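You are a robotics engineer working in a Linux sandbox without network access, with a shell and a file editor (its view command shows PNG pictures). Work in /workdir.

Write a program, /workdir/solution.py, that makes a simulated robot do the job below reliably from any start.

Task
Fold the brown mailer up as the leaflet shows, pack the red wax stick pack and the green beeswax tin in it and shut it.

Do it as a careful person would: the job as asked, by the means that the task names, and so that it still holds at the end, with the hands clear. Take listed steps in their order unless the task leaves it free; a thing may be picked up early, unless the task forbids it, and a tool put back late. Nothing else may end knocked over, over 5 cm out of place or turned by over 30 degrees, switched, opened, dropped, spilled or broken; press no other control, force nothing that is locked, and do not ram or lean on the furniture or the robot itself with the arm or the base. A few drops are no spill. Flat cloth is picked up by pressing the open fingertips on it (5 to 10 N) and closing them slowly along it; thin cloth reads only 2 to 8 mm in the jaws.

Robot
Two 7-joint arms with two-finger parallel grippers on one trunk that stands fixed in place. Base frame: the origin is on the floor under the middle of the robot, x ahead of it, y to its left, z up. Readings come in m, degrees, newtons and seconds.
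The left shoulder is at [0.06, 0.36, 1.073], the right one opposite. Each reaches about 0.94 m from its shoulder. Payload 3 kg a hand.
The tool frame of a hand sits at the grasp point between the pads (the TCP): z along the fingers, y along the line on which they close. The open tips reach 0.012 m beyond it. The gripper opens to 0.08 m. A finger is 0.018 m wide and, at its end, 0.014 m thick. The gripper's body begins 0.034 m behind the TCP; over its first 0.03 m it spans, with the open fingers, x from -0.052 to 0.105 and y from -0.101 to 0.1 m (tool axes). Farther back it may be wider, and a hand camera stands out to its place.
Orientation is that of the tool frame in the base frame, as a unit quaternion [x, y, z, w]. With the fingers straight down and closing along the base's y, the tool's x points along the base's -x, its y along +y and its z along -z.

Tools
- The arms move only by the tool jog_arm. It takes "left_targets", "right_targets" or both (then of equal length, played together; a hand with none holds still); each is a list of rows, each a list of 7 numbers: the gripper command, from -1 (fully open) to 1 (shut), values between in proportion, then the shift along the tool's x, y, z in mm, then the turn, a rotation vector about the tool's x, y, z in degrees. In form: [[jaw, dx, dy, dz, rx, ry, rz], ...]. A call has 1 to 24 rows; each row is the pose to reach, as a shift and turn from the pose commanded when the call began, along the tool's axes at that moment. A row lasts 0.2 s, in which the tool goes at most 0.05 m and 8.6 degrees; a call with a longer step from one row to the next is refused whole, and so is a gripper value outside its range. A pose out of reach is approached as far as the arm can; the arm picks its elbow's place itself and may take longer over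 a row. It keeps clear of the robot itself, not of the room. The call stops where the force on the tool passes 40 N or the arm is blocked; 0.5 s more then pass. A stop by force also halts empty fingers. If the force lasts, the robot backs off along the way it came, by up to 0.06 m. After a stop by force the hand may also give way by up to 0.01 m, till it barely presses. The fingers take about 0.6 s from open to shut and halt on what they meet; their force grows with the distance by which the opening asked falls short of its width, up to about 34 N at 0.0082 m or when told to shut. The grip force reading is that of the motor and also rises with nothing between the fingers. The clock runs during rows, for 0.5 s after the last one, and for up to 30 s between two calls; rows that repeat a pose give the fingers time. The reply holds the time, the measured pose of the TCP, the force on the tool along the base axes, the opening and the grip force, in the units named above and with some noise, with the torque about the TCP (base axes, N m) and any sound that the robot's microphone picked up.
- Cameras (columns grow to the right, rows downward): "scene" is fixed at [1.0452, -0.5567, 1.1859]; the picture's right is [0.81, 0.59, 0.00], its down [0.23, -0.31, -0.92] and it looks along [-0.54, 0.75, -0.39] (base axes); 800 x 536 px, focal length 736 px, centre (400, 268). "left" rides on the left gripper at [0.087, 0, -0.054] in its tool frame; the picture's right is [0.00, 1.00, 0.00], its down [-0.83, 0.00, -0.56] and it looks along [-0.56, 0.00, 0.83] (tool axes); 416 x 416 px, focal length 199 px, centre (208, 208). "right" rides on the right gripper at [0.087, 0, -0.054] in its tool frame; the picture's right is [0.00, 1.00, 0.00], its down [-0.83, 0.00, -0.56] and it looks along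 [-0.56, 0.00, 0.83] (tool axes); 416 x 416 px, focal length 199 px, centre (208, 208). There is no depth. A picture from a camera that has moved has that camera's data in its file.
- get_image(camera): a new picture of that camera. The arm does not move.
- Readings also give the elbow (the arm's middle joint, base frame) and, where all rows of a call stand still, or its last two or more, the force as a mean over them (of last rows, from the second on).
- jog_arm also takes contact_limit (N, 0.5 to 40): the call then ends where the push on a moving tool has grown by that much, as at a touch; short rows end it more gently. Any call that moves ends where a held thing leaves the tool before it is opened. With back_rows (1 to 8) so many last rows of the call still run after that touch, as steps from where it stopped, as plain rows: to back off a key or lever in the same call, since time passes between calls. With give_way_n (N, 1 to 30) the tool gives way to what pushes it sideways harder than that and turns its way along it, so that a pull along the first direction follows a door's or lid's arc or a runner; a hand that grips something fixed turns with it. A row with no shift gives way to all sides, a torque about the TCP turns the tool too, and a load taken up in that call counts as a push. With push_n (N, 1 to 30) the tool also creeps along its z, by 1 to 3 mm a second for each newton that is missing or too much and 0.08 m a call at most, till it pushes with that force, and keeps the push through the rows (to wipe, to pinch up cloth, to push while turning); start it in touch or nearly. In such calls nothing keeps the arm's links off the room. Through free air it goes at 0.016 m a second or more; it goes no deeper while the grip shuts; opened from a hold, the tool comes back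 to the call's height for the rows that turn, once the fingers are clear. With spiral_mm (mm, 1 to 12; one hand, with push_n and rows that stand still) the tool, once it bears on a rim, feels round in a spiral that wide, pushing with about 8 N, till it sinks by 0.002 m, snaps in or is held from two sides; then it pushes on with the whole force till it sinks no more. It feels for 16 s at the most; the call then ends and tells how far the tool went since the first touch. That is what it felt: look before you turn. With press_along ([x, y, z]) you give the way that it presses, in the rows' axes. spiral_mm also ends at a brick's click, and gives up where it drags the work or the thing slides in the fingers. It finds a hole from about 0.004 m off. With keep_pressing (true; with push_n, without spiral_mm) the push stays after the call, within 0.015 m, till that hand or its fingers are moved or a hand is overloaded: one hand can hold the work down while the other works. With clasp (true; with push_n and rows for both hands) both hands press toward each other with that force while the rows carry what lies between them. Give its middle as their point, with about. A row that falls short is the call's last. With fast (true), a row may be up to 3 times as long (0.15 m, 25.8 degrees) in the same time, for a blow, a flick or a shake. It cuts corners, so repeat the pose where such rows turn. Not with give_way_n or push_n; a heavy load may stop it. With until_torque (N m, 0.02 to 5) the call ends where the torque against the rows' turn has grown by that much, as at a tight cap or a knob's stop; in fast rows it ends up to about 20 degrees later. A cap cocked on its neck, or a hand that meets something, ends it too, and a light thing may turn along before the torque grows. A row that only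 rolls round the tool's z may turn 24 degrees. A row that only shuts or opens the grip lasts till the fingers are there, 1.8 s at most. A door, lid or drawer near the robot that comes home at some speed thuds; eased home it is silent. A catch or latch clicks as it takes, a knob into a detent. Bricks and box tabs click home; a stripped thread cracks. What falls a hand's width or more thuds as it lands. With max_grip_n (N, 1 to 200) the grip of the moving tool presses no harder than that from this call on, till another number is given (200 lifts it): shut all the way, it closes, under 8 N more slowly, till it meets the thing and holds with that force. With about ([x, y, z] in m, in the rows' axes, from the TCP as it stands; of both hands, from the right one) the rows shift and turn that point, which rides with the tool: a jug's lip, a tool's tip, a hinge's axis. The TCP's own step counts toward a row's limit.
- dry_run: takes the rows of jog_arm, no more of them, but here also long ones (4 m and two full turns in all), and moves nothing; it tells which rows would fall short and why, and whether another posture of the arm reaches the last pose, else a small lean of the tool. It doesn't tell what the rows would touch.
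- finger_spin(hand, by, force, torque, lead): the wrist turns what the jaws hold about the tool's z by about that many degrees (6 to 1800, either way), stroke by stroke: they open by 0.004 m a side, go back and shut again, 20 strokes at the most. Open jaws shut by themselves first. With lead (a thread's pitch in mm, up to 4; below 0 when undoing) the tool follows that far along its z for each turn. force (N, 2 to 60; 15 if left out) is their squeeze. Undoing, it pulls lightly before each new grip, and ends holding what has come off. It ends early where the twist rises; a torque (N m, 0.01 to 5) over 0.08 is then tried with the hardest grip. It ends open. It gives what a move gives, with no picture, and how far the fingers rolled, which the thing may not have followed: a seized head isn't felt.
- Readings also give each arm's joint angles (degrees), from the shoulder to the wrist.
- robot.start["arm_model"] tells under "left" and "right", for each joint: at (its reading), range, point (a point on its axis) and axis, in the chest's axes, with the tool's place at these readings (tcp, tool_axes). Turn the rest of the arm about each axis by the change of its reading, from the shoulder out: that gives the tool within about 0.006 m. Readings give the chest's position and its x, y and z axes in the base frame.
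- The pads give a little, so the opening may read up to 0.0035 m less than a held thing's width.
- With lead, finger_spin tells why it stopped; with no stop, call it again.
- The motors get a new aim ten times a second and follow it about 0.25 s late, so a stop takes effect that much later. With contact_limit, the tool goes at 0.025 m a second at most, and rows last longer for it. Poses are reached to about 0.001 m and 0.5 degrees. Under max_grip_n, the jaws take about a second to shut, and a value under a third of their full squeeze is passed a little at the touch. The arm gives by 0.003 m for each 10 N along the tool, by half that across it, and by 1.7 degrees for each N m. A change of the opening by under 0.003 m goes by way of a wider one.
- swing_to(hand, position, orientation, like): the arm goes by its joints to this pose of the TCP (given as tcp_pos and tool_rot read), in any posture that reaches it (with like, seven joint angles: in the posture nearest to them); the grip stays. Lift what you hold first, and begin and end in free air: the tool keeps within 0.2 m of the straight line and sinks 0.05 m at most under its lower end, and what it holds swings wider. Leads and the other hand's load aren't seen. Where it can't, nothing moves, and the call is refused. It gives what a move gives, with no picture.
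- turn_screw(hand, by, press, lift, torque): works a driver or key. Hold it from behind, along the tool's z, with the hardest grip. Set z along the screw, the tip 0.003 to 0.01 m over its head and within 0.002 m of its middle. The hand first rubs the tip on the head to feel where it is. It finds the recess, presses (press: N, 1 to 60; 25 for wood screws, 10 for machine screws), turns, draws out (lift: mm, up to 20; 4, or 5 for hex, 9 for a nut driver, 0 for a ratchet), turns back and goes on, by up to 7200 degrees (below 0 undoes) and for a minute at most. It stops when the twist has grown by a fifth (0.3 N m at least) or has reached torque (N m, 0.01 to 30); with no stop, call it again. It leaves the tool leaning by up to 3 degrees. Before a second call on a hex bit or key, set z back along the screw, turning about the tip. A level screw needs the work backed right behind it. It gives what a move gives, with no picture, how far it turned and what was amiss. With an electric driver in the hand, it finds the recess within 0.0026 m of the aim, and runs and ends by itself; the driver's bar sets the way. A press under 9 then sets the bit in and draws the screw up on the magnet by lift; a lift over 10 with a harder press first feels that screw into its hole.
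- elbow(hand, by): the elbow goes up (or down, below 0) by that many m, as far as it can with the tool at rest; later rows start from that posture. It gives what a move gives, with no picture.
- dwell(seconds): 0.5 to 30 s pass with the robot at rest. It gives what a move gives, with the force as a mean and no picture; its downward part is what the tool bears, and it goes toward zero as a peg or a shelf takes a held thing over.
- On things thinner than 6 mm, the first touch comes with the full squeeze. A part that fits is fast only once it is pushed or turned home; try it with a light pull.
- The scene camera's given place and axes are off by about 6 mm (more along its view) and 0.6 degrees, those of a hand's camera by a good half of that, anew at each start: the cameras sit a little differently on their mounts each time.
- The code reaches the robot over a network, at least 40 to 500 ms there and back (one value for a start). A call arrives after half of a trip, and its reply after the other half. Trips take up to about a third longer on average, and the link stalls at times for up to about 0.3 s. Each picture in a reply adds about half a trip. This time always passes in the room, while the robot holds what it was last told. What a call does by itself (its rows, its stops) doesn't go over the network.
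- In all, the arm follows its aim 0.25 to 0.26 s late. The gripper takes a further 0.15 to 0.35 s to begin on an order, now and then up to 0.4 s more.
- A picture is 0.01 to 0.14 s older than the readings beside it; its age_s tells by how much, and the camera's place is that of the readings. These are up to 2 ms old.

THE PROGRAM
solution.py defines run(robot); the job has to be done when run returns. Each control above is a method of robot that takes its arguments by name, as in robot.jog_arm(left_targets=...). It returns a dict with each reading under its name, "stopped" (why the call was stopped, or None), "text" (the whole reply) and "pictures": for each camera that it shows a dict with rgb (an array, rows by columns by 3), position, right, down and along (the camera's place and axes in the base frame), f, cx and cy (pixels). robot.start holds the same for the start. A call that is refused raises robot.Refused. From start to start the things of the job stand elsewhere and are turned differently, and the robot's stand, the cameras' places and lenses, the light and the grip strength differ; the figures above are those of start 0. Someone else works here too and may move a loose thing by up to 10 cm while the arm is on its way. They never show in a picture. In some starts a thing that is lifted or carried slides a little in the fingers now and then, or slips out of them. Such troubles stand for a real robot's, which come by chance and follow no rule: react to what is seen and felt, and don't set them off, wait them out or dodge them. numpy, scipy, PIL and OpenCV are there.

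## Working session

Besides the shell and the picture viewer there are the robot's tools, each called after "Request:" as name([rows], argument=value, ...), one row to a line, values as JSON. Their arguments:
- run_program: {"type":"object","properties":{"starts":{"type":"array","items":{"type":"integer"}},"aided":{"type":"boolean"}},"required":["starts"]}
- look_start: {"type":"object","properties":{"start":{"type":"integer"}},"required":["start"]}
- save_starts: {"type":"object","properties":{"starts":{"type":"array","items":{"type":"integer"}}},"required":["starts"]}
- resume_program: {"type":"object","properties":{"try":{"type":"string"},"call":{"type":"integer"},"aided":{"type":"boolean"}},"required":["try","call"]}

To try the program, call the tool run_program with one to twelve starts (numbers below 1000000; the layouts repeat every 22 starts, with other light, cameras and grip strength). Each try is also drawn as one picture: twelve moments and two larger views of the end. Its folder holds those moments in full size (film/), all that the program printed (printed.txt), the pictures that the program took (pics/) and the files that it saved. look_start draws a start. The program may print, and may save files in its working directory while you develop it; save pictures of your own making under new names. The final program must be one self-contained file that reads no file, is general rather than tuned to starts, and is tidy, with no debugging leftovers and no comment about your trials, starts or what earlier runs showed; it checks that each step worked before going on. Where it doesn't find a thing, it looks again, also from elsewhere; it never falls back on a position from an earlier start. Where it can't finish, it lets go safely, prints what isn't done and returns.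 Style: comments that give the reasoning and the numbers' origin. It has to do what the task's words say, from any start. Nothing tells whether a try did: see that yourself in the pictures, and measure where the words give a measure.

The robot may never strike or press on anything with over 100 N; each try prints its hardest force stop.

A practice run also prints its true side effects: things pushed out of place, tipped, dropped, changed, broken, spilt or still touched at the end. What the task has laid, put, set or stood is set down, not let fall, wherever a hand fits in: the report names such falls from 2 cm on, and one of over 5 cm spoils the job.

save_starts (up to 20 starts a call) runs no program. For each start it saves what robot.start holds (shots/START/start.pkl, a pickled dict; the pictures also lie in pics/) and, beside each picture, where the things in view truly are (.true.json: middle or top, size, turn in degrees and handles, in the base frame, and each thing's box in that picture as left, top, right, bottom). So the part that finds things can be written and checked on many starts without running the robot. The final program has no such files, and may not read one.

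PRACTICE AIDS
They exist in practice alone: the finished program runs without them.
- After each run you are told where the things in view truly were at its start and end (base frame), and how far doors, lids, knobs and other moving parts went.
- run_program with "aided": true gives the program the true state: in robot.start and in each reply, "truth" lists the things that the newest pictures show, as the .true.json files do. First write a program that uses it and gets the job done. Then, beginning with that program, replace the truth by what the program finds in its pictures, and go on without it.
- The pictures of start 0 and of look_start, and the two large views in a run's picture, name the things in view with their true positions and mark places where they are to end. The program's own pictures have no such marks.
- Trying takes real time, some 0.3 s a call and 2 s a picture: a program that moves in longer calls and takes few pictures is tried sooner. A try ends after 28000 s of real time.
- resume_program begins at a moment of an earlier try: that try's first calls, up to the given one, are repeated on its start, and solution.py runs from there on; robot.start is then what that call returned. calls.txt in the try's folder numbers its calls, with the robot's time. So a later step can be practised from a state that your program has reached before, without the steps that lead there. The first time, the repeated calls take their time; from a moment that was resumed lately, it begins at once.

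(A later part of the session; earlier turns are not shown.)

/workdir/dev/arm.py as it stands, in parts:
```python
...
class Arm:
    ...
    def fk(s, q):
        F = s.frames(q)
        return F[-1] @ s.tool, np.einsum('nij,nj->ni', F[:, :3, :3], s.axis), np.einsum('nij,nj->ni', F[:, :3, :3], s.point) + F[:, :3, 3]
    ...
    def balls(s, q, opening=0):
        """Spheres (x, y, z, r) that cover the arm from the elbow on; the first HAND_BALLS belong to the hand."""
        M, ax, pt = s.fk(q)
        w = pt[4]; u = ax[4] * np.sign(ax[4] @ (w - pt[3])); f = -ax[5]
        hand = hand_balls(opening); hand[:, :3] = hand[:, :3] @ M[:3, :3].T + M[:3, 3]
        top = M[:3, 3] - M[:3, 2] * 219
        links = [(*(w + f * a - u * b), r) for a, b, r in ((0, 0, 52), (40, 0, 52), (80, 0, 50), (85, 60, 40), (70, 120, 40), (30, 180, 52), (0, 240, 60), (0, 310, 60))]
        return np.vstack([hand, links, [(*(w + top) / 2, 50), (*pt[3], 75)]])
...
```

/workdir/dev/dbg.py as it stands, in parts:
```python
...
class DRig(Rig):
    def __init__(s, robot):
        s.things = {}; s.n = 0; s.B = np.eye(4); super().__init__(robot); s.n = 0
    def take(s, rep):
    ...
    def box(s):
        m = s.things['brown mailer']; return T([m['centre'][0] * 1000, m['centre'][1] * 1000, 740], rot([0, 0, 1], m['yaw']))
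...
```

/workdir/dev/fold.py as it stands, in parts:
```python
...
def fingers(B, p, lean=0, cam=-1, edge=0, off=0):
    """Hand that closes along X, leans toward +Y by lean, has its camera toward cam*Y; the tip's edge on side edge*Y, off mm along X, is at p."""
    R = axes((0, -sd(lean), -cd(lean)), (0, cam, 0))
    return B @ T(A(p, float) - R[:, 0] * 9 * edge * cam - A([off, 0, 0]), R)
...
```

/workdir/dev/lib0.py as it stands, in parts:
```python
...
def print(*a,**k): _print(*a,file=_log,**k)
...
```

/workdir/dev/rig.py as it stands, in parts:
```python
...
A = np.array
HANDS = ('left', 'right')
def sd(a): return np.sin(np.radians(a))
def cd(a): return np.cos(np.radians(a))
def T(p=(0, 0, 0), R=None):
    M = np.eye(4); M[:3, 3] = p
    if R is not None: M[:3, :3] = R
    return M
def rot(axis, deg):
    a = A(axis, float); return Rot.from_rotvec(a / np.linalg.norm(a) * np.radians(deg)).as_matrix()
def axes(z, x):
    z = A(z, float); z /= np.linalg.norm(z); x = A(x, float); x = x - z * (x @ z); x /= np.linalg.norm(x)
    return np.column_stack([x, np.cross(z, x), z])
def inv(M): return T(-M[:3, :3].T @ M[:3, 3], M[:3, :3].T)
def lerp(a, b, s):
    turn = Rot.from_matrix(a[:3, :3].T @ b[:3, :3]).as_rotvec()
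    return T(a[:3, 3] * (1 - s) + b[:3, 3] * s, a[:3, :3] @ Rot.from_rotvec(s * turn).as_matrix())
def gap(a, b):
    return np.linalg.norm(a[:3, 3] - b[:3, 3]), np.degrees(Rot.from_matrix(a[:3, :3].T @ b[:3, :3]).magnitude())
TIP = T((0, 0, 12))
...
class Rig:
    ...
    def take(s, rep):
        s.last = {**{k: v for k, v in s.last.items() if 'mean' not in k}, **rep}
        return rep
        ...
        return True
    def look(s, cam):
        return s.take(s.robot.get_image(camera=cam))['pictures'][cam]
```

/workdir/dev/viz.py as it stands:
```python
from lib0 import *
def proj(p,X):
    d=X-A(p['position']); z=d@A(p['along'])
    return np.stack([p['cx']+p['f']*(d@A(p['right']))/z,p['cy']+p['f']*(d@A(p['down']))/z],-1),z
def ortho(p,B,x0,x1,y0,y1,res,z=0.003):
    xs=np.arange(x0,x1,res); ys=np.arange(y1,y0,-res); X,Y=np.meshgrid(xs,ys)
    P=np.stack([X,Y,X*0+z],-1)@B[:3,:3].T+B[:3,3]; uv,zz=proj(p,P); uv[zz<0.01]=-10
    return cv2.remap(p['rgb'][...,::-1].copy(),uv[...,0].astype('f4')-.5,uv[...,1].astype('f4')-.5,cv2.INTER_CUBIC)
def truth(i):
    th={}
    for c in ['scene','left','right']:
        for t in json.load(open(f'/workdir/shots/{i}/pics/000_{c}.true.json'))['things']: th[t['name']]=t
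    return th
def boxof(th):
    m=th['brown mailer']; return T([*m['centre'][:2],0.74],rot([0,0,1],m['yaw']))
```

View /workdir/pics/v.png

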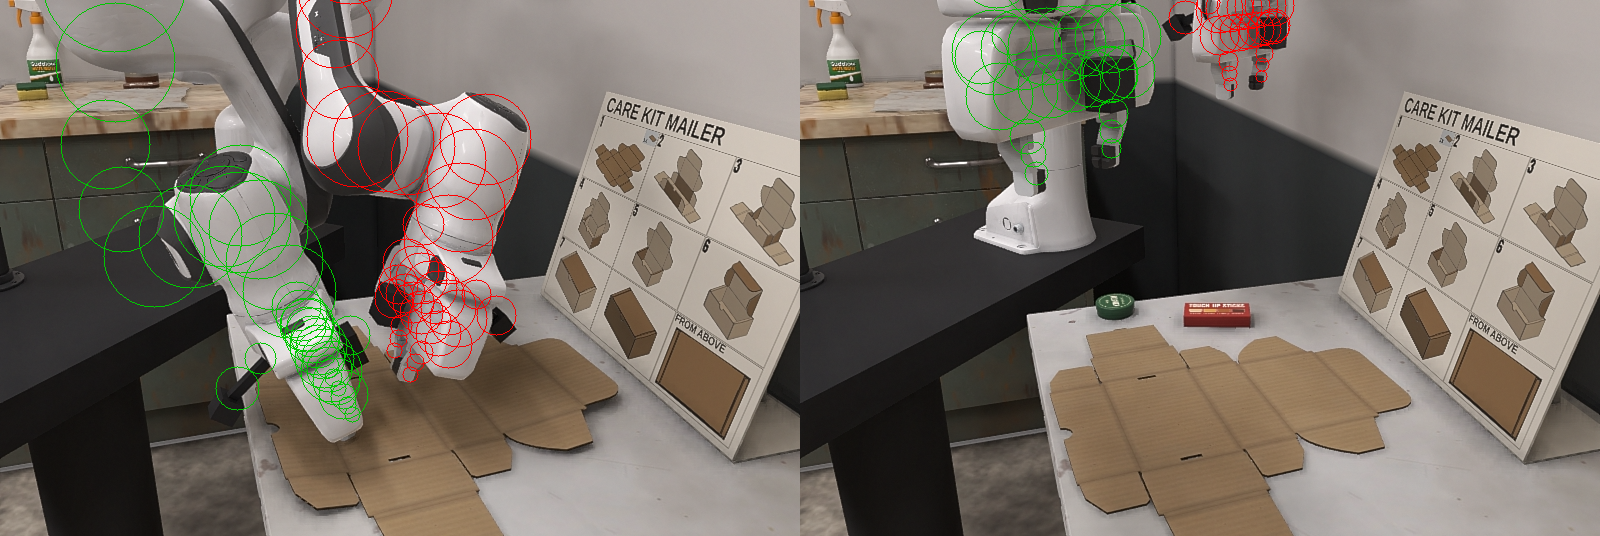

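```bash
cd /workdir/dev; python3 -c "
import pickle,json,cv2,numpy as np
np.set_printoptions(precision=2,suppress=True,linewidth=160)
from arm import *
st=pickle.load(open('../shots/16/start.pkl','rb'))
a={h:Arm(st,h) for h in HANDS}
B=T((532,-45,740),rot([0,0,1],-43))
Q={'left':A([32,39,2,105,28,43,-122.]),'right':A([16,36,24,131,59,-11,-75.])}
for h in HANDS: print((inv(B)@a[h].fk(Q[h])[0])[:3])
print(st['arm_model']['left'])
"; sed -n 28,36p ../runs/017_start16/calls.txt | cut -c1-250
```

```text
[[ 0.01  1.   -0.    2.04]
 [ 0.94 -0.01 -0.35 31.18]
 [-0.35  0.   -0.94 43.21]]
[[  0.02  -1.     0.01   8.03]
 [ -0.93  -0.01   0.36 -27.63]
 [ -0.36  -0.02  -0.93  11.38]]
{'at': [8.61, -17.5, 7.51, 140.16, 2.68, 57.23, 14.32], 'range': [[-164.0, 164.0], [-99.0, 99.0], [-164.0, 164.0], [6.0, 174.0], [-164.0, 164.0], [-33.0, 179.0], [-209.0, 119.0]], 'point': [[0.06, 0.36, 0.0], [0.06, 0.36, 0.0], [-0.0339, 0.3742, 0.3014], [0.0416, 0.3519, 0.326], [0.3967, 0.2572, 0.1874], [0.3967, 0.2572, 0.1874], [0.482, 0.2354, 0.0804]], 'axis': [[0.0, 0.0, -1.0], [0.1496, 0.9887, 0.0], [0.2972, -0.045, -0.9537], [0.2717, 0.9616, 0.0393], [-0.8147, 0.208, 0.5413], [0.2474, 0.9689, 0.0], [0.0, 0.0, 1.0]], 'slides': [False, False, False, False, False, False, False], 'tcp': [0.4819, 0.2354, -0.0196], 'tool_axes': [[-1.0, 0.0, 0.0], [0.0, 1.0, 0.0], [0.0, 0.0, -1.0]]}
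28 60.1 s jog_arm
29 62.0 s jog_arm
30 62.2 s get_image
31 65.0 s jog_arm
32 66.0 s jog_arm
33 66.2 s get_image
34 69.3 s jog_arm
35 69.5 s get_image
```

```bash
cd /workdir/dev; python3 -c "
import pickle,json,cv2,numpy as np
np.set_printoptions(precision=1,suppress=True,linewidth=160)
from arm import *
from viz import proj
st=pickle.load(open('../shots/16/start.pkl','rb'))
a={h:Arm(st,h) for h in HANDS}
Q={'left':A([32,39,2,105,28,43,-122.]),'right':A([16,36,24,131,59,-11,-75.])}
b={h:a[h].balls(Q[h],0) for h in HANDS}
im=cv2.imread('../runs/017_start16/pics/041_scene.png'); p=json.load(open('../runs/017_start16/pics/041_scene.json'))
I=cv2.resize(im,None,fx=2,fy=2)
for h,c in zip(HANDS,((0,0,255),(0,200,0))):
    uv,z=proj(p,b[h][:,:3]/1000)
    for i,((u,v),zz,r) in enumerate(zip(uv*2,z,b[h][:,3])):
        if i>=20 or i<6: cv2.circle(I,(int(u),int(v)),int(2*p['f']*r/1000/zz),c,1); cv2.putText(I,str(i),(int(u),int(v)),0,.5,c,1)
cv2.imwrite('../pics/v.png',I[:950,:1200])
"
```

```text
(no output)
```

View /workdir/pics/v.png

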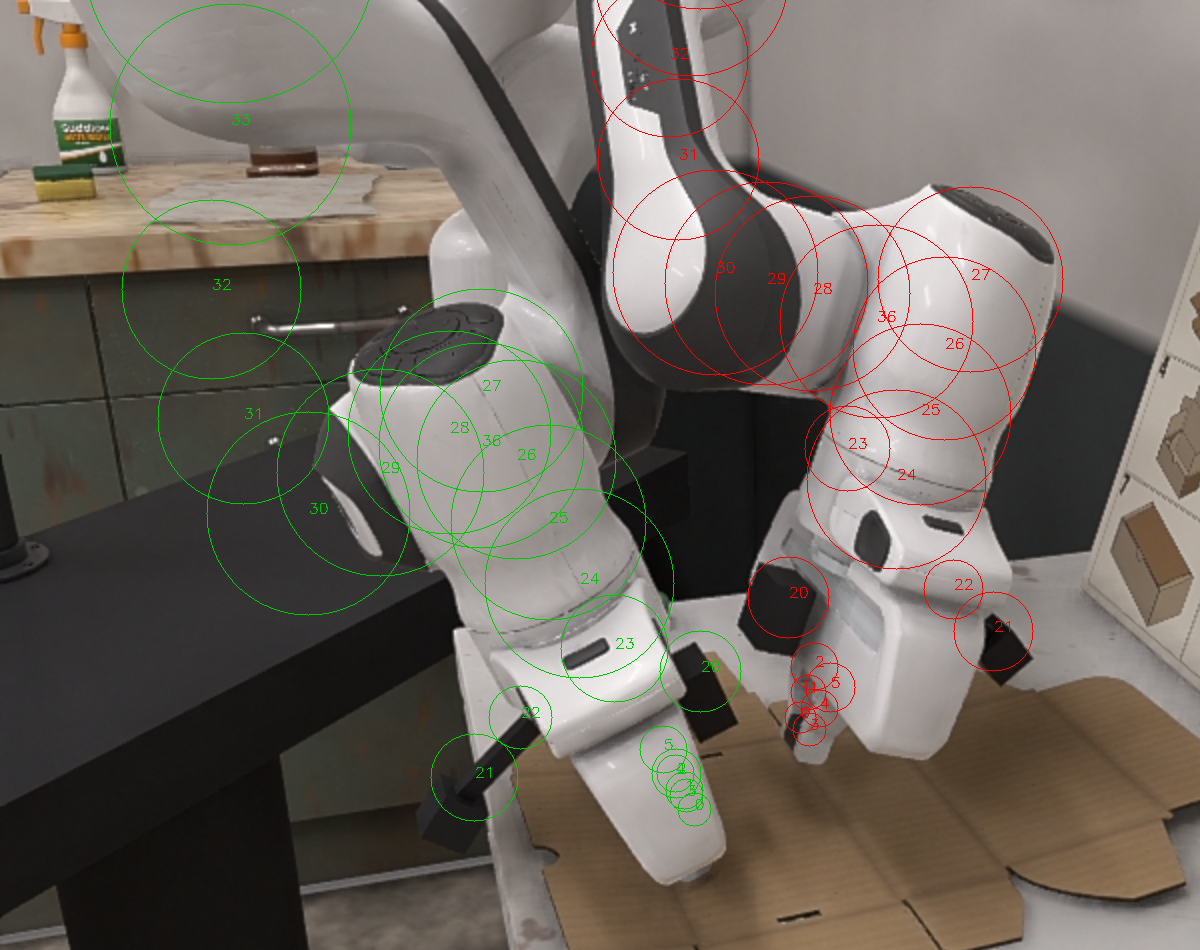

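```bash
cd /workdir/dev; cat > arm.py <<'EOF'
from rig import *
class Arm:
    def __init__(s, start, hand):
        m = start['arm_model'][hand]; C = T(A(start['chest position']) * 1000, A(start['chest axes']).T)
        s.side = 1 if hand == 'left' else -1
        s.at = A(m['at']); s.range = A(m['range']); s.axis = A(m['axis']) @ C[:3, :3].T
        s.axis /= np.linalg.norm(s.axis, axis=1, keepdims=True)
        s.point = A(m['point']) * 1000 @ C[:3, :3].T + C[:3, 3]
        s.tool = C @ T(A(m['tcp']) * 1000, axes(m['tool_axes'][2], m['tool_axes'][0])) @ TIP
        s.K = A([np.cross(np.eye(3), a) for a in s.axis]); s.KK = s.K @ s.K
    def fk(s, q):
        d = np.radians(q - s.at)[:, None, None]
        F = np.tile(np.eye(4), (7, 1, 1)); F[:, :3, :3] += np.sin(d) * s.K + (1 - np.cos(d)) * s.KK
        F[:, :3, 3] = s.point - (F[:, :3, :3] @ s.point[..., None])[..., 0]
        for i in range(1, 7): F[i] = F[i - 1] @ F[i]
        return F[6] @ s.tool, (F[:, :3, :3] @ s.axis[..., None])[..., 0], (F[:, :3, :3] @ s.point[..., None])[..., 0] + F[:, :3, 3]
    def ik(s, q, goal, n=8):
        q = A(q, float)
        for _ in range(n):
            M, ax, pt = s.fk(q)
            D = goal[:3, :3] @ M[:3, :3].T
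            e = np.r_[(goal[:3, 3] - M[:3, 3]) / 1000, 0.15 * (D[2, 1] - D[1, 2]), 0.15 * (D[0, 2] - D[2, 0]), 0.15 * (D[1, 0] - D[0, 1])]
            if np.abs(e).max() < 3e-4: break
            r = (M[:3, 3] - pt) / 1000
            J = np.vstack([(ax[:, [1, 2, 0]] * r[:, [2, 0, 1]] - ax[:, [2, 0, 1]] * r[:, [1, 2, 0]]).T, ax.T * 0.3])
            dq = np.degrees(J.T @ np.linalg.solve(J @ J.T + 1e-4 * np.eye(6), e))
            q = np.clip(q + dq / max(1, np.abs(dq).max() / 15), *s.range.T)
        return q, np.linalg.norm(e) * 1000
    def swivel(s, q, by):
        """The posture with the same tool pose and the elbow swung outward by so many degrees."""
        goal = s.fk(q)[0]
        for _ in range(int(np.ceil(abs(by) / 4))):
            M, ax, pt = s.fk(q)
            n = np.linalg.svd(np.vstack([np.cross(ax, M[:3, 3] - pt).T / 1000, ax.T]))[2][-1]
            line = (pt[4] - pt[0]) / np.linalg.norm(pt[4] - pt[0]); way = -s.side * np.cross(line, pt[3] - pt[0])
            rate = np.cross(ax[:3], pt[3] - pt[:3]).T @ n[:3] @ way / (way @ way)
            q, _ = s.ik(np.clip(q + np.clip(n / rate * by / np.ceil(abs(by) / 4), -12, 12), *s.range.T), goal)
        return q
    def swing(s, q):
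        M, ax, pt = s.fk(q); line = (pt[4] - pt[0]) / np.linalg.norm(pt[4] - pt[0])
        out = -s.side * np.cross(line, (0, 0, 1)); out /= np.linalg.norm(out); up = np.cross(line, out) * s.side
        return np.degrees(np.arctan2((pt[3] - pt[0]) @ out, (pt[3] - pt[0]) @ up))
    def balls(s, q, opening=0):
        """Spheres (x, y, z, r) that cover the arm from the elbow on."""
        M, ax, pt = s.fk(q)
        w = pt[4]; u = ax[4] * np.sign(ax[4] @ (w - pt[3])); f = -s.side * ax[5]
        hand = hand_balls(opening, s.side); hand[:, :3] = hand[:, :3] @ M[:3, :3].T + M[:3, 3]
        top = M[:3, 3] - M[:3, 2] * 219
        links = [(*(w + f * a - u * b), r) for a, b, r in ((0, 0, 52), (40, 0, 52), (80, 0, 50), (85, 60, 40), (70, 120, 40), (30, 180, 52), (0, 240, 60), (0, 310, 60))]
        return np.vstack([hand, links, [(*(w + top) / 2, 50), (*pt[3], 75)]])
def hand_balls(opening, side):
    b = [(0, s * (opening / 2 + y), -d, r) for s in (-1, 1) for y, d, r in ((7, 9, 9), (9, 23, 10), (13, 37, 13))]
    b += [(0, y, -d, r) for y in np.linspace(-1, 1, 7) * 77 for d, r in ((68, 23), (96, 28))]
    b += [(-36, 0, -76, 22), (88, 0, -82, 22), (55, 0, -100, 16), (0, 68 * side, -145, 24)]
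    b += [(0, 0, -d, 46) for d in (150, 185, 220, 256)]
    return A(b, float)
def clearance(a, b):
    d = np.linalg.norm(a[:, None, :3] - b[None, :, :3], axis=2) - a[:, None, 3] - b[None, :, 3]
    return d.min(), np.unravel_index(d.argmin(), d.shape)
PART = ['finger'] * 6 + ['body'] * 14 + ['box', 'cam', 'stalk', 'grip'] + ['wrist'] * 4 + ['j6', 'j6', 'fork', 'fork', 'fork', 'fore', 'fore', 'fore', 'l6', 'elbow']
EOF
cat > lay.py <<'EOF'
import pickle, json
from arm import *
np.set_printoptions(precision=1, suppress=True, linewidth=180)
def layout(i):
    st = pickle.load(open(f'/workdir/shots/{i}/start.pkl', 'rb')); th = {}
    for c in ['scene', 'left', 'right']:
        for t in json.load(open(f'/workdir/shots/{i}/pics/000_{c}.true.json'))['things']: th[t['name']] = t
    m = th['brown mailer']
    return st, th, T([m['centre'][0] * 1000, m['centre'][1] * 1000, 740], rot([0, 0, 1], m['yaw']))
def goto(a, q, goal):
    """Follow a straight line to goal; the spin goes the way that keeps j7 in range. Returns q, err."""
    M = a.fk(q)[0]; best = None
    spin = np.degrees(np.arctan2(M[:3, 1] @ goal[:3, 0], M[:3, 0] @ goal[:3, 0]))
    for sp in (spin, spin - 360 * np.sign(spin)):
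        flat = goal @ T(R=rot([0, 0, 1], -sp)); qq = q; n = int(max(gap(M, flat)[0] / 40, gap(M, flat)[1] / 8, abs(sp) / 20)) + 1
        for k in range(1, n + 1): qq, e = a.ik(qq, lerp(M, flat, k / n) @ T(R=rot([0, 0, 1], sp * k / n)))
        if best is None or e < best[1] - 1: best = qq, e
        if e < 1: break
    return best
EOF
python3 -c "
from lay import *
from fold import fingers
st,th,B=layout(16)
a={h:Arm(st,h) for h in HANDS}
Q={'left':A([32,39,2,105,28,43,-122.]),'right':A([16,36,24,131,59,-11,-75.])}
print(clearance(*[a[h].balls(Q[h],40) for h in HANDS]),[a[h].swing(Q[h]) for h in HANDS])
for h in HANDS:
  q=a[h].swivel(Q[h],30); print(q,a[h].swing(q),a[h].fk(q)[2][3],a[h].fk(Q[h])[2][3])
import time
for i in range(22):
    st,th,B=layout(i); a={h:Arm(st,h) for h in HANDS}; yaw=th['brown mailer']['yaw']
    H,P=HANDS if yaw>-85 else HANDS[::-1]
    t=time.time(); o=[]
    q0={H:goto(a[H],A(st[H+'_joint angles']),fingers(B,(0,16,3),20,1,1))[0],P:goto(a[P],A(st[P+'_joint angles']),fingers(B,(0,-111,1),0,-1,1))[0]}
    for sw in (0,25,50):
        q={h:a[h].swivel(q0[h],sw) for h in HANDS}
        c,(m,n)=clearance(a[H].balls(q[H],40),a[P].balls(q[P],40))
        q[P],e=goto(a[P],q[P],fingers(B,(0,-26,38),-35,-1,1)); c2,(m2,n2)=clearance(a[H].balls(q[H],40),a[P].balls(q[P],40))
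        o.append(f'{c:4.0f} {PART[m]:5}/{PART[n]:5} {c2:4.0f} {PART[m2]:5}/{PART[n2]:5} e{e:.0f}|')
    print(f'{i:2} {yaw:5.0f}',*[f'{a[h].swing(q0[h]):3.0f}' for h in (H,P)],*o)
"

```

```text
(np.float64(2.4981077237062834), (np.int64(31), np.int64(31))) [np.float64(1.2802145722959422), np.float64(14.449436464445654)]
[ -1.7  47.4  37.7 106.  -11.5  39.8 -97.3] 27.072472152794095 [ 338.4  318.1 1238.5] [ 281.5  218.2 1266.6]
[ 22.4  35.3  -1.7 130.9 -59.6 -11.1  34.1] -1.0178730919995778 [ 291.9 -267.1 1283.2] [ 287.9 -259.8 1284.2]
 0   -45  21   4   28 fork /wrist   10 box  /box   e0|   41 box  /box     10 box  /box   e0|   41 box  /box     10 box  /box   e0|
 1   -96  18   7   -7 fork /wrist   10 box  /box   e0|   -3 fork /wrist   10 box  /box   e0|    6 fork /wrist   10 box  /box   e0|
 2   -26  19   5   41 box  /box     10 box  /box   e0|   41 box  /box     10 box  /box   e0|   41 box  /box     10 box  /box   e0|
 3   -53  17   4    7 fork /wrist   10 box  /box   e0|   41 fork /wrist   10 box  /box   e0|   41 box  /box     10 box  /box   e0|
 4   -29  21   6   41 box  /box     10 box  /box   e0|   41 box  /box     10 box  /box   e0|   41 box  /box     10 box  /box   e0|
 5   -48  24   3   34 fork /wrist   10 box  /box   e0|   41 box  /box     10 box  /box   e0|   41 box  /box     10 box  /box   e0|
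 6   -59  20   3   10 fork /wrist   10 box  /box   e0|   39 fork /wrist   10 box  /box   e0|   41 box  /box     10 box  /box   e0|
 7   -60  26   3   20 fork /wrist    9 box  /box   e4|   41 box  /box     10 box  /box   e0|   41 box  /box     10 box  /box   e0|
 8   -39  24   4   41 box  /box     10 box  /box   e0|   41 box  /box     10 box  /box   e0|   41 box  /box     10 box  /box   e0|
 9   -40  22   4   41 box  /box     10 box  /box   e0|   41 box  /box     10 box  /box   e0|   41 box  /box     10 box  /box   e0|
10   -50  19   2   22 fork /wrist   10 box  /box   e0|   41 box  /box     10 box  /box   e0|   41 box  /box     10 box  /box   e0|
11   -70  24  -0   19 fork /wrist   20 box  /box   e81|   41 box  /box     10 box  /box   e0|   41 box  /box     10 box  /box   e0|
12   -35  21   4   41 box  /box     10 box  /box   e0|   41 box  /box     10 box  /box   e0|   41 box  /box     10 box  /box   e0|
13   -73  31  -2   27 fork /wrist   27 box  /box   e101|   41 box  /box     10 box  /box   e0|   41 box  /box     10 box  /box   e0|
14  -105   9   6   -2 fork /wrist   10 box  /box   e0|    4 fork /wrist   10 box  /box   e0|   27 fork /wrist   10 box  /box   e0|
15  -126  12   8   -4 fork /wrist   10 box  /box   e0|   33 fork /wrist   10 box  /box   e0|   41 box  /box     10 box  /box   e0|
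16   -43  17   3   28 fork /wrist   10 box  /box   e0|   41 box  /box     10 box  /box   e0|   41 box  /box     10 box  /box   e0|
17   -32  22   3   34 fork /fork    16 box  /box   e0|   47 box  /box     16 box  /box   e0|   47 box  /box     16 box  /box   e0|
18    -8  24   6   38 fork /fork    10 box  /box   e0|   41 box  /box     10 box  /box   e0|   41 box  /box     10 box  /box   e0|
19   -58  23   3   19 fork /wrist    9 box  /box   e14|   41 box  /box     10 box  /box   e0|   41 box  /box     10 box  /box   e0|
20  -128  23   5   12 fork /wrist   10 box  /box   e0|   41 fork /wrist   10 box  /box   e0|   41 box  /box     10 box  /box   e0|
21   -90   7   9    2 fork /l6      10 box  /box   e0|    1 fork /wrist   10 box  /box   e0|   24 fork /wrist   10 box  /box   e0|
```

```bash
cd /workdir/dev; python3 - <<'EOF'
import re
s=open('arm.py').read()
s=s.replace("    def balls(s", '''    def follow(s, q, goal):
        """Joints after a straight move to goal, and by how many mm the move falls short on the way."""
        M = s.fk(q)[0]; d, a = gap(M, goal); n = int(max(d / 50, a / 12)) + 1; worst = 0
        for k in range(n):
            q, e = s.ik(q, lerp(M, goal, (k + 1) / n)); worst = max(worst, e)
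        return q, worst
    def posture(s, goal, swing):
        """Elbow-up joints that reach goal with the elbow swung outward by swing degrees."""
        q = A([10., 15, 15, 115, -20, 60, -45]); M = s.fk(q)[0]
        q, _ = s.follow(q, T(goal[:3, 3], axes(goal[:3, 2], M[:3, 0])))
        q = s.swivel(q, swing - s.swing(q)); M = s.fk(q)[0]
        q[6] += np.degrees(np.arctan2(M[:3, 1] @ goal[:3, 0], M[:3, 0] @ goal[:3, 0])) * -s.side
        q[6] = (q[6] + 225) % 360 - 225
        return s.ik(np.clip(q, *s.range.T), goal, 20)
    def balls(s''')
open('arm.py','w').write(s)
s=open('rig.py').read()
s=s.replace("    def look(s", '''    def joints(s, h): return A(s.last[h + '_joint angles'])
    def swing(s, h, M, q):
        tcp = M @ inv(TIP)
        s.take(s.robot.swing_to(hand=h, position=list(tcp[:3, 3] / 1000), orientation=list(Rot.from_matrix(M[:3, :3]).as_quat()), like=list(map(float, q))))
        s.cmd[h] = M if max(gap(M, s.pose(h))) < 5 else s.pose(h)
    def look(s''')
open('rig.py','w').write(s)
EOF
cat > fold.py <<'EOF'
from arm import *
CARD = 3.0
def fingers(B, p, lean=0, cam=-1, edge=0, off=0):
    """Hand that closes along X, leans toward +Y by lean, has its camera toward cam*Y; the tip's edge on side edge*Y, off mm along X, is at p."""
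    R = axes((0, -sd(lean), -cd(lean)), (0, cam, 0))
    return B @ T(A(p, float) - R[:, 0] * 9 * edge * cam - A([off, 0, 0]), R)
def sideways(B, side): return B @ T(R=rot([0, 0, 1], -90 * side))
def on_wall(hinge, out, r, a):
    """(y, z) of the outer face of a panel hinged at y=hinge that lay toward out*Y, r from the hinge, folded by a."""
    return hinge + out * (r * cd(a) + 1.5 * sd(a)), 1.5 + r * sd(a) - 1.5 * cd(a)
def up(M, z): return T((0, 0, z)) @ M
def settle(g, goals):
    g.move(goals, step=1, hold=1)
    bias = {h: 0.0 for h in goals}
    for _ in range(3):
        err = {h: g.pose(h)[2, 3] - M[2, 3] for h, M in goals.items()}
        if max(map(abs, err.values())) < 0.5: break
        for h in goals: bias[h] -= err[h] * 0.8
        g.move({h: T((0, 0, bias[h])) @ M for h, M in goals.items()}, step=0.7, hold=1)
    return bias
def press(g, h, newtons, way=(0, 0, -1), rate=3.5, most=5):
    for _ in range(6):
        lack = newtons + g.force(h) @ way
        if lack < 0.15 * newtons: return True
        g.move({h: T(A(way) * min(lack / rate, most)) @ g.cmd[h]}, step=1.5, hold=2)
    return False
def ready(g, h, M, sw=45):
    q, e = g.arm[h].posture(M, sw); g.swing(h, M, q)
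    g.note(h, 'swing', np.round(q), np.round(g.joints(h)), round(e, 1))
def front_wall(g, B, H, P):
    hold = lambda z, y=16: fingers(B, (0, y, z), 20, 1, 1)
    def push(r, a, lean, edge=1): return fingers(B, (0, *on_wall(-51.5, -1, r, a)), -lean, -1, edge)
    ready(g, P, fingers(B, (0, -160, 160), 0, -1, 1)); ready(g, H, hold(160, 50))
    g.move({H: [hold(40), hold(9)], P: [fingers(B, (0, -125, 40), 0, -1, 1), fingers(B, (0, -118, 7), 0, -1, 1)]}, opening={H: 60, P: 40})
    g.move({H: hold(1), P: fingers(B, (0, -118, 3), 0, -1, 1)}, step=1.2, hold=2)
    press(g, H, 24); g.st('press')
    settle(g, {P: fingers(B, (0, -116, 0.7), 0, -1, 1)})
    press(g, P, 12, B[:3, 1], 2.3, 8); g.st('squeeze')
    r = -51.5 - ((inv(B) @ g.cmd[P])[1, 3] + 9); g.note('r', r)
    g.move({P: [push(r - d, a, l) for d, a, l in ((0, 10, 0), (1, 20, 0), (2, 30, 4), (3, 40, 9), (4, 50, 16), (5, 60, 25))]}, step=8, hold=2); g.st('60')
    g.move({P: [push(45, 66, 27)] + [push(45, a, 35) for a in (80, 95, 110, 125)]}, step=8, hold=2); g.st('125')
    g.move({H: [hold(12, 20), hold(40, 70)]}, step=15); g.st('left')
    g.move({P: [push(42, 140, 30), push(38, 155, 25), push(35, 169, 20)]}, step=6, hold=3); g.st('169')
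    g.move({P: [push(38, 155, 25), push(42, 140, 30), push(42, 120, 35), push(42, 100, 35), push(42, 80, 35)]}, step=8); g.st('free', 'scene')
    for h in HANDS: g.note(h, np.round(g.joints(h)), round(g.arm[h].swing(g.joints(h))))
def back_start(g, B, H, P):
    hold = lambda z: fingers(B, (0, 106, z), 28, 1, 1)
    def lift(r, a, lean): return fingers(B, (0, *on_wall(51.5, -1, r, a)), -lean, -1, 1)
    g.move({H: [hold(40), hold(9)], P: [fingers(B, (0, -75, 30), -10, -1, 1), fingers(B, (0, -64, 7), 0, -1, 1)]})
    g.move({H: hold(1), P: fingers(B, (0, -64, 3), 0, -1, 1)}, step=1.2, hold=2)
    press(g, H, 24); g.st('press')
    settle(g, {P: fingers(B, (0, -58, 0.7), 0, -1, 1)})
    press(g, P, 12, B[:3, 1], 2.3, 8); g.st('squeeze', 'scene')
    r = 51.5 - ((inv(B) @ g.cmd[P])[1, 3] + 9); g.note('r', r)
    g.move({P: [lift(r - d, a, l) for d, a, l in ((0, 10, 0), (1, 20, 0), (2, 30, 4))]}, step=10, hold=2); g.st('30', 'scene')
    g.move({P: [lift(r - d, a, l) for d, a, l in ((3, 40, 10), (4, 50, 18), (5, 60, 27), (7, 68, 35), (8, 75, 40))]}, step=10, hold=2); g.st('75', 'scene')
    g.move({P: [lift(90, 60, 45), lift(92, 45, 50), lift(120, 32, 45)]}, step=12, hold=2); g.st('free', 'scene')
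    g.move({H: [hold(15), fingers(B, (0, 160, 90), 15, 1, 1), fingers(B, (0, 170, 160), 0, 1, 1)], P: [lift(160, 30, 30), fingers(B, (0, -120, 160))]}, step=25); g.st('off', 'scene')
def back_wall(g, B, H, P):
    m = 1 if P == 'right' else -1; S = sideways(B, m)
    hold = lambda z: fingers(S, (0, 185, z), 20, 1, 1)
    def push(r, a, lean): return fingers(B, (0, *on_wall(51.5, 1, r, a)), lean, 1, -1)
    ready(g, P, hold(150))
    g.move({H: fingers(B, (0, 200, 200), 0, 1)}, opening=0)
    g.move({P: [hold(90), hold(9)]}, opening=66, step=15); g.move({P: hold(1)}, step=1.2, hold=2)
    press(g, P, 26); g.st('side', 'scene')
    g.move({H: [fingers(B, (0, 250, 190), 0, 1, -1), fingers(B, (0, 250, 100), 0, 1, -1)]}, step=30)
    g.move({H: [fingers(B, (0, 51.5 + 214 * cd(a), 214 * sd(a) - 25), 0, 1, -1) for a in (36, 45, 55, 65)]}, step=15, hold=2); g.st('65', 'scene')
    g.move({H: [push(190, 75, 15), push(185, 85, 30)]}, step=15, hold=2); g.st('85', 'scene')
    g.move({H: [push(150, 90, 35), push(50, 95, 33)]}, step=20, hold=2); g.st('slid', 'scene')
    g.move({H: [push(50, a, l) for a, l in ((110, 25), (125, 18), (138, 12), (148, 10))]}, step=7, hold=4); g.st('148', 'scene')
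    g.move({H: [push(50, a, l) for a, l in ((130, 18), (110, 28), (90, 40), (75, 45))]}, step=10, hold=2); g.st('rel', 'scene')
    for h in HANDS: g.note(h, np.round(g.joints(h)), round(g.arm[h].swing(g.joints(h))))
EOF
python3 - <<'EOF'
s=open('/workdir/dev/dbg.py').read()
s=s.replace("from rig import *","from arm import *").replace("super().__init__(robot); s.n = 0","super().__init__(robot); s.n = 0; s.note = log\n        if 'arm_model' in robot.start: pickle.dump({k: v for k, v in robot.start.items() if k in ('arm_model', 'chest position', 'chest axes')}, open('/workdir/dev/model.pkl', 'wb'))\n        st = robot.start if 'arm_model' in robot.start else pickle.load(open('/workdir/dev/model.pkl', 'rb'))\n        s.arm = {h: Arm(st, h) for h in HANDS}")
open('/workdir/dev/dbg.py','w').write(s)
EOF
cat > exp.py <<'EOF'
from dbg import *
from fold import *
def run(robot):
    g=DRig(robot); g.look('scene'); B=g.B=g.box(); g.st('start')
    front_wall(g,B,'left','right')
    B=g.B=g.box(); back_start(g,B,'left','right')
    back_wall(g,B,'left','right')
EOF
cat > virt.py <<'EOF'
from lay import *
class VRig(Rig):
    """Kinematics only; reports clearances per tagged stretch."""
    def __init__(s, i):
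        s.start, s.th, s.B = layout(i); s.arm = {h: Arm(s.start, h) for h in HANDS}
        s.q = {h: A(s.start[h + '_joint angles']) for h in HANDS}; s.cmd = {h: s.arm[h].fk(s.q[h])[0] for h in HANDS}
        s.open = {h: 80 for h in HANDS}; s.rep = []; s.reset(); s.last = {'stopped': None}
        l = s.th.get('mailer leaflet'); s.L = T([l['centre'][0] * 1000, l['centre'][1] * 1000, 740], rot([0, 0, 1], l['yaw'])) if l else None
    def reset(s): s.w = dict(c=(999, ''), e=(0, ''), leaf=(999, ''), lim=(999, ''), tab=(999, ''))
    def note(s, *a): pass
    def pose(s, h): return s.cmd[h]
    def joints(s, h): return s.q[h]
    def width(s, h): return s.open[h]
    def force(s, h): return A([0, 0, 0.])
    def swing(s, h, M, q): s.q[h] = q; s.cmd[h] = M; s.check()
    def check(s):
        b = {h: s.arm[h].balls(s.q[h], s.open[h]) for h in HANDS}; c, (m, n) = clearance(*b.values())
        s.w['c'] = min(s.w['c'], (c, PART[m] + '/' + PART[n]))
        for h in HANDS:
            mg = np.minimum(s.q[h] - s.arm[h].range[:, 0], s.arm[h].range[:, 1] - s.q[h]); s.w['lim'] = min(s.w['lim'], (mg.min(), h[0] + str(mg.argmin() + 1)))
            d = b[h][6:, 2] - b[h][6:, 3] - 740; s.w['tab'] = min(s.w['tab'], (d.min(), h[0] + PART[6 + d.argmin()]))
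            if s.L is not None:
                p = (b[h][:, :3] - s.L[:3, 3]) @ s.L[:3, :3]; o = p - (0, -60, 0); u = A([0, sd(22), cd(22)])
                near = np.outer(np.clip(o @ u, 0, 318), u); near[:, 0] = np.clip(p[:, 0], -210, 210)
                d = np.linalg.norm(o - near, axis=1) - b[h][:, 3]; s.w['leaf'] = min(s.w['leaf'], (d.min(), h[0] + PART[d.argmin()]))
    def move(s, paths, opening=None, **kw):
        paths = {h: ([w] if isinstance(w, np.ndarray) else list(w)) for h, w in paths.items()}
        if opening is not None:
            for h in paths: s.open[h] = opening.get(h, s.open[h]) if isinstance(opening, dict) else opening
        for i in range(max(map(len, paths.values()))):
            to = {h: w[min(i, len(w) - 1)] for h, w in paths.items()}; at = dict(s.cmd)
            n = int(max(max(gap(at[h], to[h])[0] / 40, gap(at[h], to[h])[1] / 10) for h in to)) + 1
            for k in range(n):
                for h in to:
                    s.q[h], e = s.arm[h].ik(s.q[h], lerp(at[h], to[h], (k + 1) / n)); s.w['e'] = max(s.w['e'], (e, h[0]))
                s.check()
            s.cmd.update(to)
        return True
    def look(s, cam): pass
    def st(s, tag='', cam=None): s.rep.append((tag, s.w)); s.reset()
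    def summary(s):
        s.st('end'); o = []
        for k, f in (('c', min), ('leaf', min), ('tab', min), ('lim', min), ('e', max)):
            t, w = f(s.rep, key=lambda r: r[1][k]); o.append(f'{k} {w[k][0]:.0f} {w[k][1]}@{t}' if k != 'e' or w[k][0] > 1.5 else '')
        s.rep = []; return ' | '.join(o)
EOF
python3 -c "
from virt import *
import fold
fold.press=lambda *a,**k:True
from fold import *
for i in (16,0,18,21,1,20):
    g=VRig(i); B=g.B; H,P=HANDS if g.th['brown mailer']['yaw']>-85 else HANDS[::-1]
    for f in (front_wall,back_start,back_wall): f(g,B,H,P); print(i,f.__name__,g.summary())
"
```

```text
16 front_wall c 11 box/box@left | leaf 141 lcam@left | tab 28 rcam@free | lim 2 r1@169 | 
16 back_start c 64 box/finger@75 | leaf 82 lcam@press | tab 14 lcam@press | lim 0 r1@press | e 9 r@75
16 back_wall c 52 body/box@148 | leaf 14 lcam@65 | tab 17 lcam@rel | lim 27 l2@rel | 
0 front_wall c 11 box/box@left | leaf 135 lcam@left | tab 28 rcam@free | lim 32 l2@press | 
0 back_start c 64 box/finger@75 | leaf 76 lcam@press | tab 3 rcam@free | lim 0 r6@free | e 98 r@free
0 back_wall c 52 body/box@148 | leaf 8 lcam@65 | tab 17 lcam@rel | lim 21 l2@rel | 
18 front_wall c 11 box/box@left | leaf 176 lcam@left | tab 28 rcam@free | lim 22 r2@125 | 
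18 back_start c 64 box/finger@75 | leaf 126 lcam@press | tab 14 lcam@press | lim 12 r2@free | 
18 back_wall c 42 wrist/fork@148 | leaf 83 lcam@65 | tab 17 lcam@rel | lim 0 r2@side | e 175 r@side
21 front_wall c -5 l6/fork@60 | leaf 188 rcam@left | tab 29 rcam@press | lim 0 l7@60 | e 101 l@125
21 back_start c 46 wrist/fork@off | leaf 130 rcam@press | tab 14 rcam@press | lim 0 l7@75 | e 59 l@free
21 back_wall c 101 body/body@side | leaf 60 rcam@65 | tab 17 rcam@rel | lim 0 l1@side | e 236 l@side
1 front_wall c -1 wrist/fork@60 | leaf 999 @press | tab 28 lcam@free | lim 4 l7@free | 
1 back_start c 29 wrist/fork@30 | leaf 999 @press | tab 14 rcam@press | lim 0 l7@free | e 35 l@free
1 back_wall c 52 box/body@148 | leaf 999 @side | tab 17 rcam@rel | lim 21 r2@rel | 
20 front_wall c 11 box/box@left | leaf 110 rcam@left | tab 28 lcam@free | lim 29 l7@free | 
20 back_start c 64 finger/box@75 | leaf 51 rcam@press | tab 14 rcam@press | lim 2 l7@free | 
20 back_wall c 52 box/body@148 | leaf -16 rcam@65 | tab 17 rcam@rel | lim 24 r2@rel | 
```

```bash
cd /workdir/dev; python3 -c "
from virt import *
from fold import *
for i in (16,21,18):
  g=VRig(i); B=g.B
  for h,M in (('right',fingers(B,(0,-160,160),0,-1,1)),('left',fingers(B,(0,50,160),20,1,1)),('right',fingers(sideways(B,1),(0,185,150),20,1,1))):
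    for sw in (0,20,45,70):
      q,e=g.arm[h].posture(M,sw); print(i,h,sw,np.round(q),round(e),round(g.arm[h].swing(q)),g.arm[h].fk(q)[2][3])
"
```

```text
16 right 0 [ 22.  -8.   6. 155.   2.  33. -20.] 0 -1 [  92.4 -337.  1397.1]
16 right 20 [ 83. -14. -58. 154. -20.  35.  -4.] 0 12 [ 125.6 -399.7 1390.4]
16 right 45 [104. -37. -82. 151. -52.  49.  18.] 0 37 [ 183.7 -512.5 1333.9]
16 right 70 [109. -62. -84. 149. -70.  69.  29.] 0 62 [ 228.4 -592.1 1229.3]
16 left 0 [  29.   26.    3.  106.   23.   54. -116.] 0 1 [ 244.2  252.1 1320.1]
16 left 20 [  -3.   32.   38.  107.    1.   51. -101.] 0 19 [ 284.6  318.8 1306.5]
16 left 45 [-23.  49.  63. 106. -28.  55. -83.] 0 42 [ 329.8  393.  1254. ]
16 left 70 [-30.  69.  79. 104. -52.  67. -71.] 0 66 [ 360.1  440.6 1173.6]
16 right 0 [  12.   32.    2.   97.   17.   63. -133.] 0 1 [ 291.2 -309.4 1298. ]
16 right 20 [ -15.   37.   33.   98.   -3.   61. -121.] 0 19 [ 307.  -378.6 1285.7]
16 right 45 [ -34.   51.   59.   97.  -27.   66. -106.] 0 42 [ 325.  -454.6 1238.7]
16 right 70 [-42.  69.  77.  95. -49.  77. -94.] 0 66 [ 337.8 -503.7 1166.9]
21 right 0 [ 67. -47. -11. 174. -12.  43.  68.] 112 9 [   5.7 -526.7 1348.5]
21 right 20 [ 88. -52. -45. 174. -46.  52.  89.] 76 37 [ 113.2 -576.3 1311.9]
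21 right 45 [105. -69. -66. 174. -65.  70. 102.] 39 63 [ 204.8 -615.7 1215.7]
21 right 70 [113. -90. -76. 174. -76.  91. 109.] 19 86 [ 256.4 -620.4 1091.2]
21 left 0 [  49.   27.    4.  103.   16.   63. -136.] 0 2 [ 199.1  191.1 1315.5]
21 left 20 [  20.   33.   38.  103.   -4.   62. -123.] 0 20 [ 257.8  236.7 1301.8]
21 left 45 [  -0.   49.   63.  102.  -28.   67. -108.] 0 43 [ 323.9  286.7 1250.9]
21 left 70 [ -7.  69.  79. 100. -50.  78. -96.] 0 67 [ 367.7  317.1 1173.7]
21 right 0 [  -0.  -26.    0.  174.   34.   38. -119.] 0 0 [  -3.5 -359.2 1393.4]
21 right 20 [ 31. -33. -43. 174.  -3.  32. -94.] 14 22 [ -13.1 -470.1 1371.7]
21 right 45 [ 50. -52. -74. 172. -46.  43. -65.] 0 49 [ -30.7 -589.2 1287.2]
21 right 70 [ 55. -75. -85. 169. -67.  63. -51.] 0 74 [ -44.5 -656.5 1160.9]
18 right 0 [  7.  19.   2. 118.  -1.  43. -73.] 0 1 [ 239.3 -336.1 1345.3]
18 right 20 [-36.  27.  46. 117. -27.  47. -56.] 0 19 [ 252.5 -425.5 1329. ]
18 right 45 [-55.  47.  71. 115. -53.  60. -41.] 0 44 [ 267.  -518.7 1270.1]
18 right 70 [-60.  68.  84. 113. -72.  77. -33.] 0 68 [ 279.1 -577.1 1181.4]
18 left 0 [ 28.  41.   4.  85.  22.  49. -80.] 0 2 [ 293.8  227.3 1258.9]
18 left 20 [  9.  44.  29.  85.  -1.  46. -68.] 0 20 [ 323.6  278.3 1248.1]
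18 left 45 [ -8.  56.  53.  84. -30.  51. -53.] 0 42 [ 356.3  334.2 1208.3]
18 left 70 [-16.  72.  73.  82. -55.  61. -43.] 0 65 [ 377.8  370.3 1148.2]
18 right 0 [  10.   99.  164.   29. -160.  121. -153.] 81 165 [ 375.2 -279.3 1102.3]
18 right 20 [   8.   99.  164.   35. -158.  124. -151.] 94 164 [ 377.8 -290.2 1102.3]
18 right 45 [  10.   99.  164.   29. -161.  121. -153.] 82 165 [ 375.1 -278.7 1102.3]
18 right 70 [   8.   99.  164.   36. -158.  124. -151.] 97 164 [ 377.9 -290.4 1102.3]
```

```bash
cd /workdir/dev; sed -i "s/^def ready(g, h, M, sw=45):/def ready(g, h, M, sw=None):\n    sw = sw or {'left': 45, 'right': 12}[h]/" fold.py; sed -i 's/lift(90, 60, 45), lift(92, 45, 50), lift(120, 32, 45)/lift(95, 60, 35), lift(97, 45, 35), lift(120, 32, 30)/' fold.py; python3 -c "
from virt import *
import fold
fold.press=lambda *a,**k:True
from fold import *
for i in (16,0,10):
    g=VRig(i); B=g.B; H,P=HANDS if g.th['brown mailer']['yaw']>-85 else HANDS[::-1]
    for f in (front_wall,back_start,back_wall): f(g,B,H,P); print(i,f.__name__,g.summary())
"; cat ../solution.py
```

```text
16 front_wall c 10 box/box@left | leaf 141 lcam@left | tab 24 rcam@free | lim 0 r6@125 | e 44 r@125
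16 back_start c 64 box/finger@75 | leaf 82 lcam@press | tab 14 lcam@press | lim 8 r6@press | 
16 back_wall c 52 body/box@148 | leaf 14 lcam@65 | tab 17 lcam@rel | lim 27 l2@rel | 
0 front_wall c 11 box/box@left | leaf 135 lcam@left | tab 28 rcam@free | lim 0 r6@125 | e 15 r@free
0 back_start c 64 box/finger@75 | leaf 76 lcam@press | tab 14 lcam@press | lim 0 r6@off | e 224 r@off
0 back_wall c 52 body/box@148 | leaf 8 lcam@65 | tab 17 lcam@rel | lim 21 l2@rel | 
10 front_wall c 10 box/box@left | leaf 999 @press | tab 24 rcam@free | lim 0 r6@125 | e 39 r@125
10 back_start c 62 box/finger@75 | leaf 999 @press | tab 14 lcam@press | lim 0 r6@75 | e 13 r@75
10 back_wall c 52 body/box@148 | leaf 999 @side | tab 17 lcam@rel | lim 25 l2@rel | 
import sys; sys.path.insert(0,'/workdir/dev')
from exp import run
```

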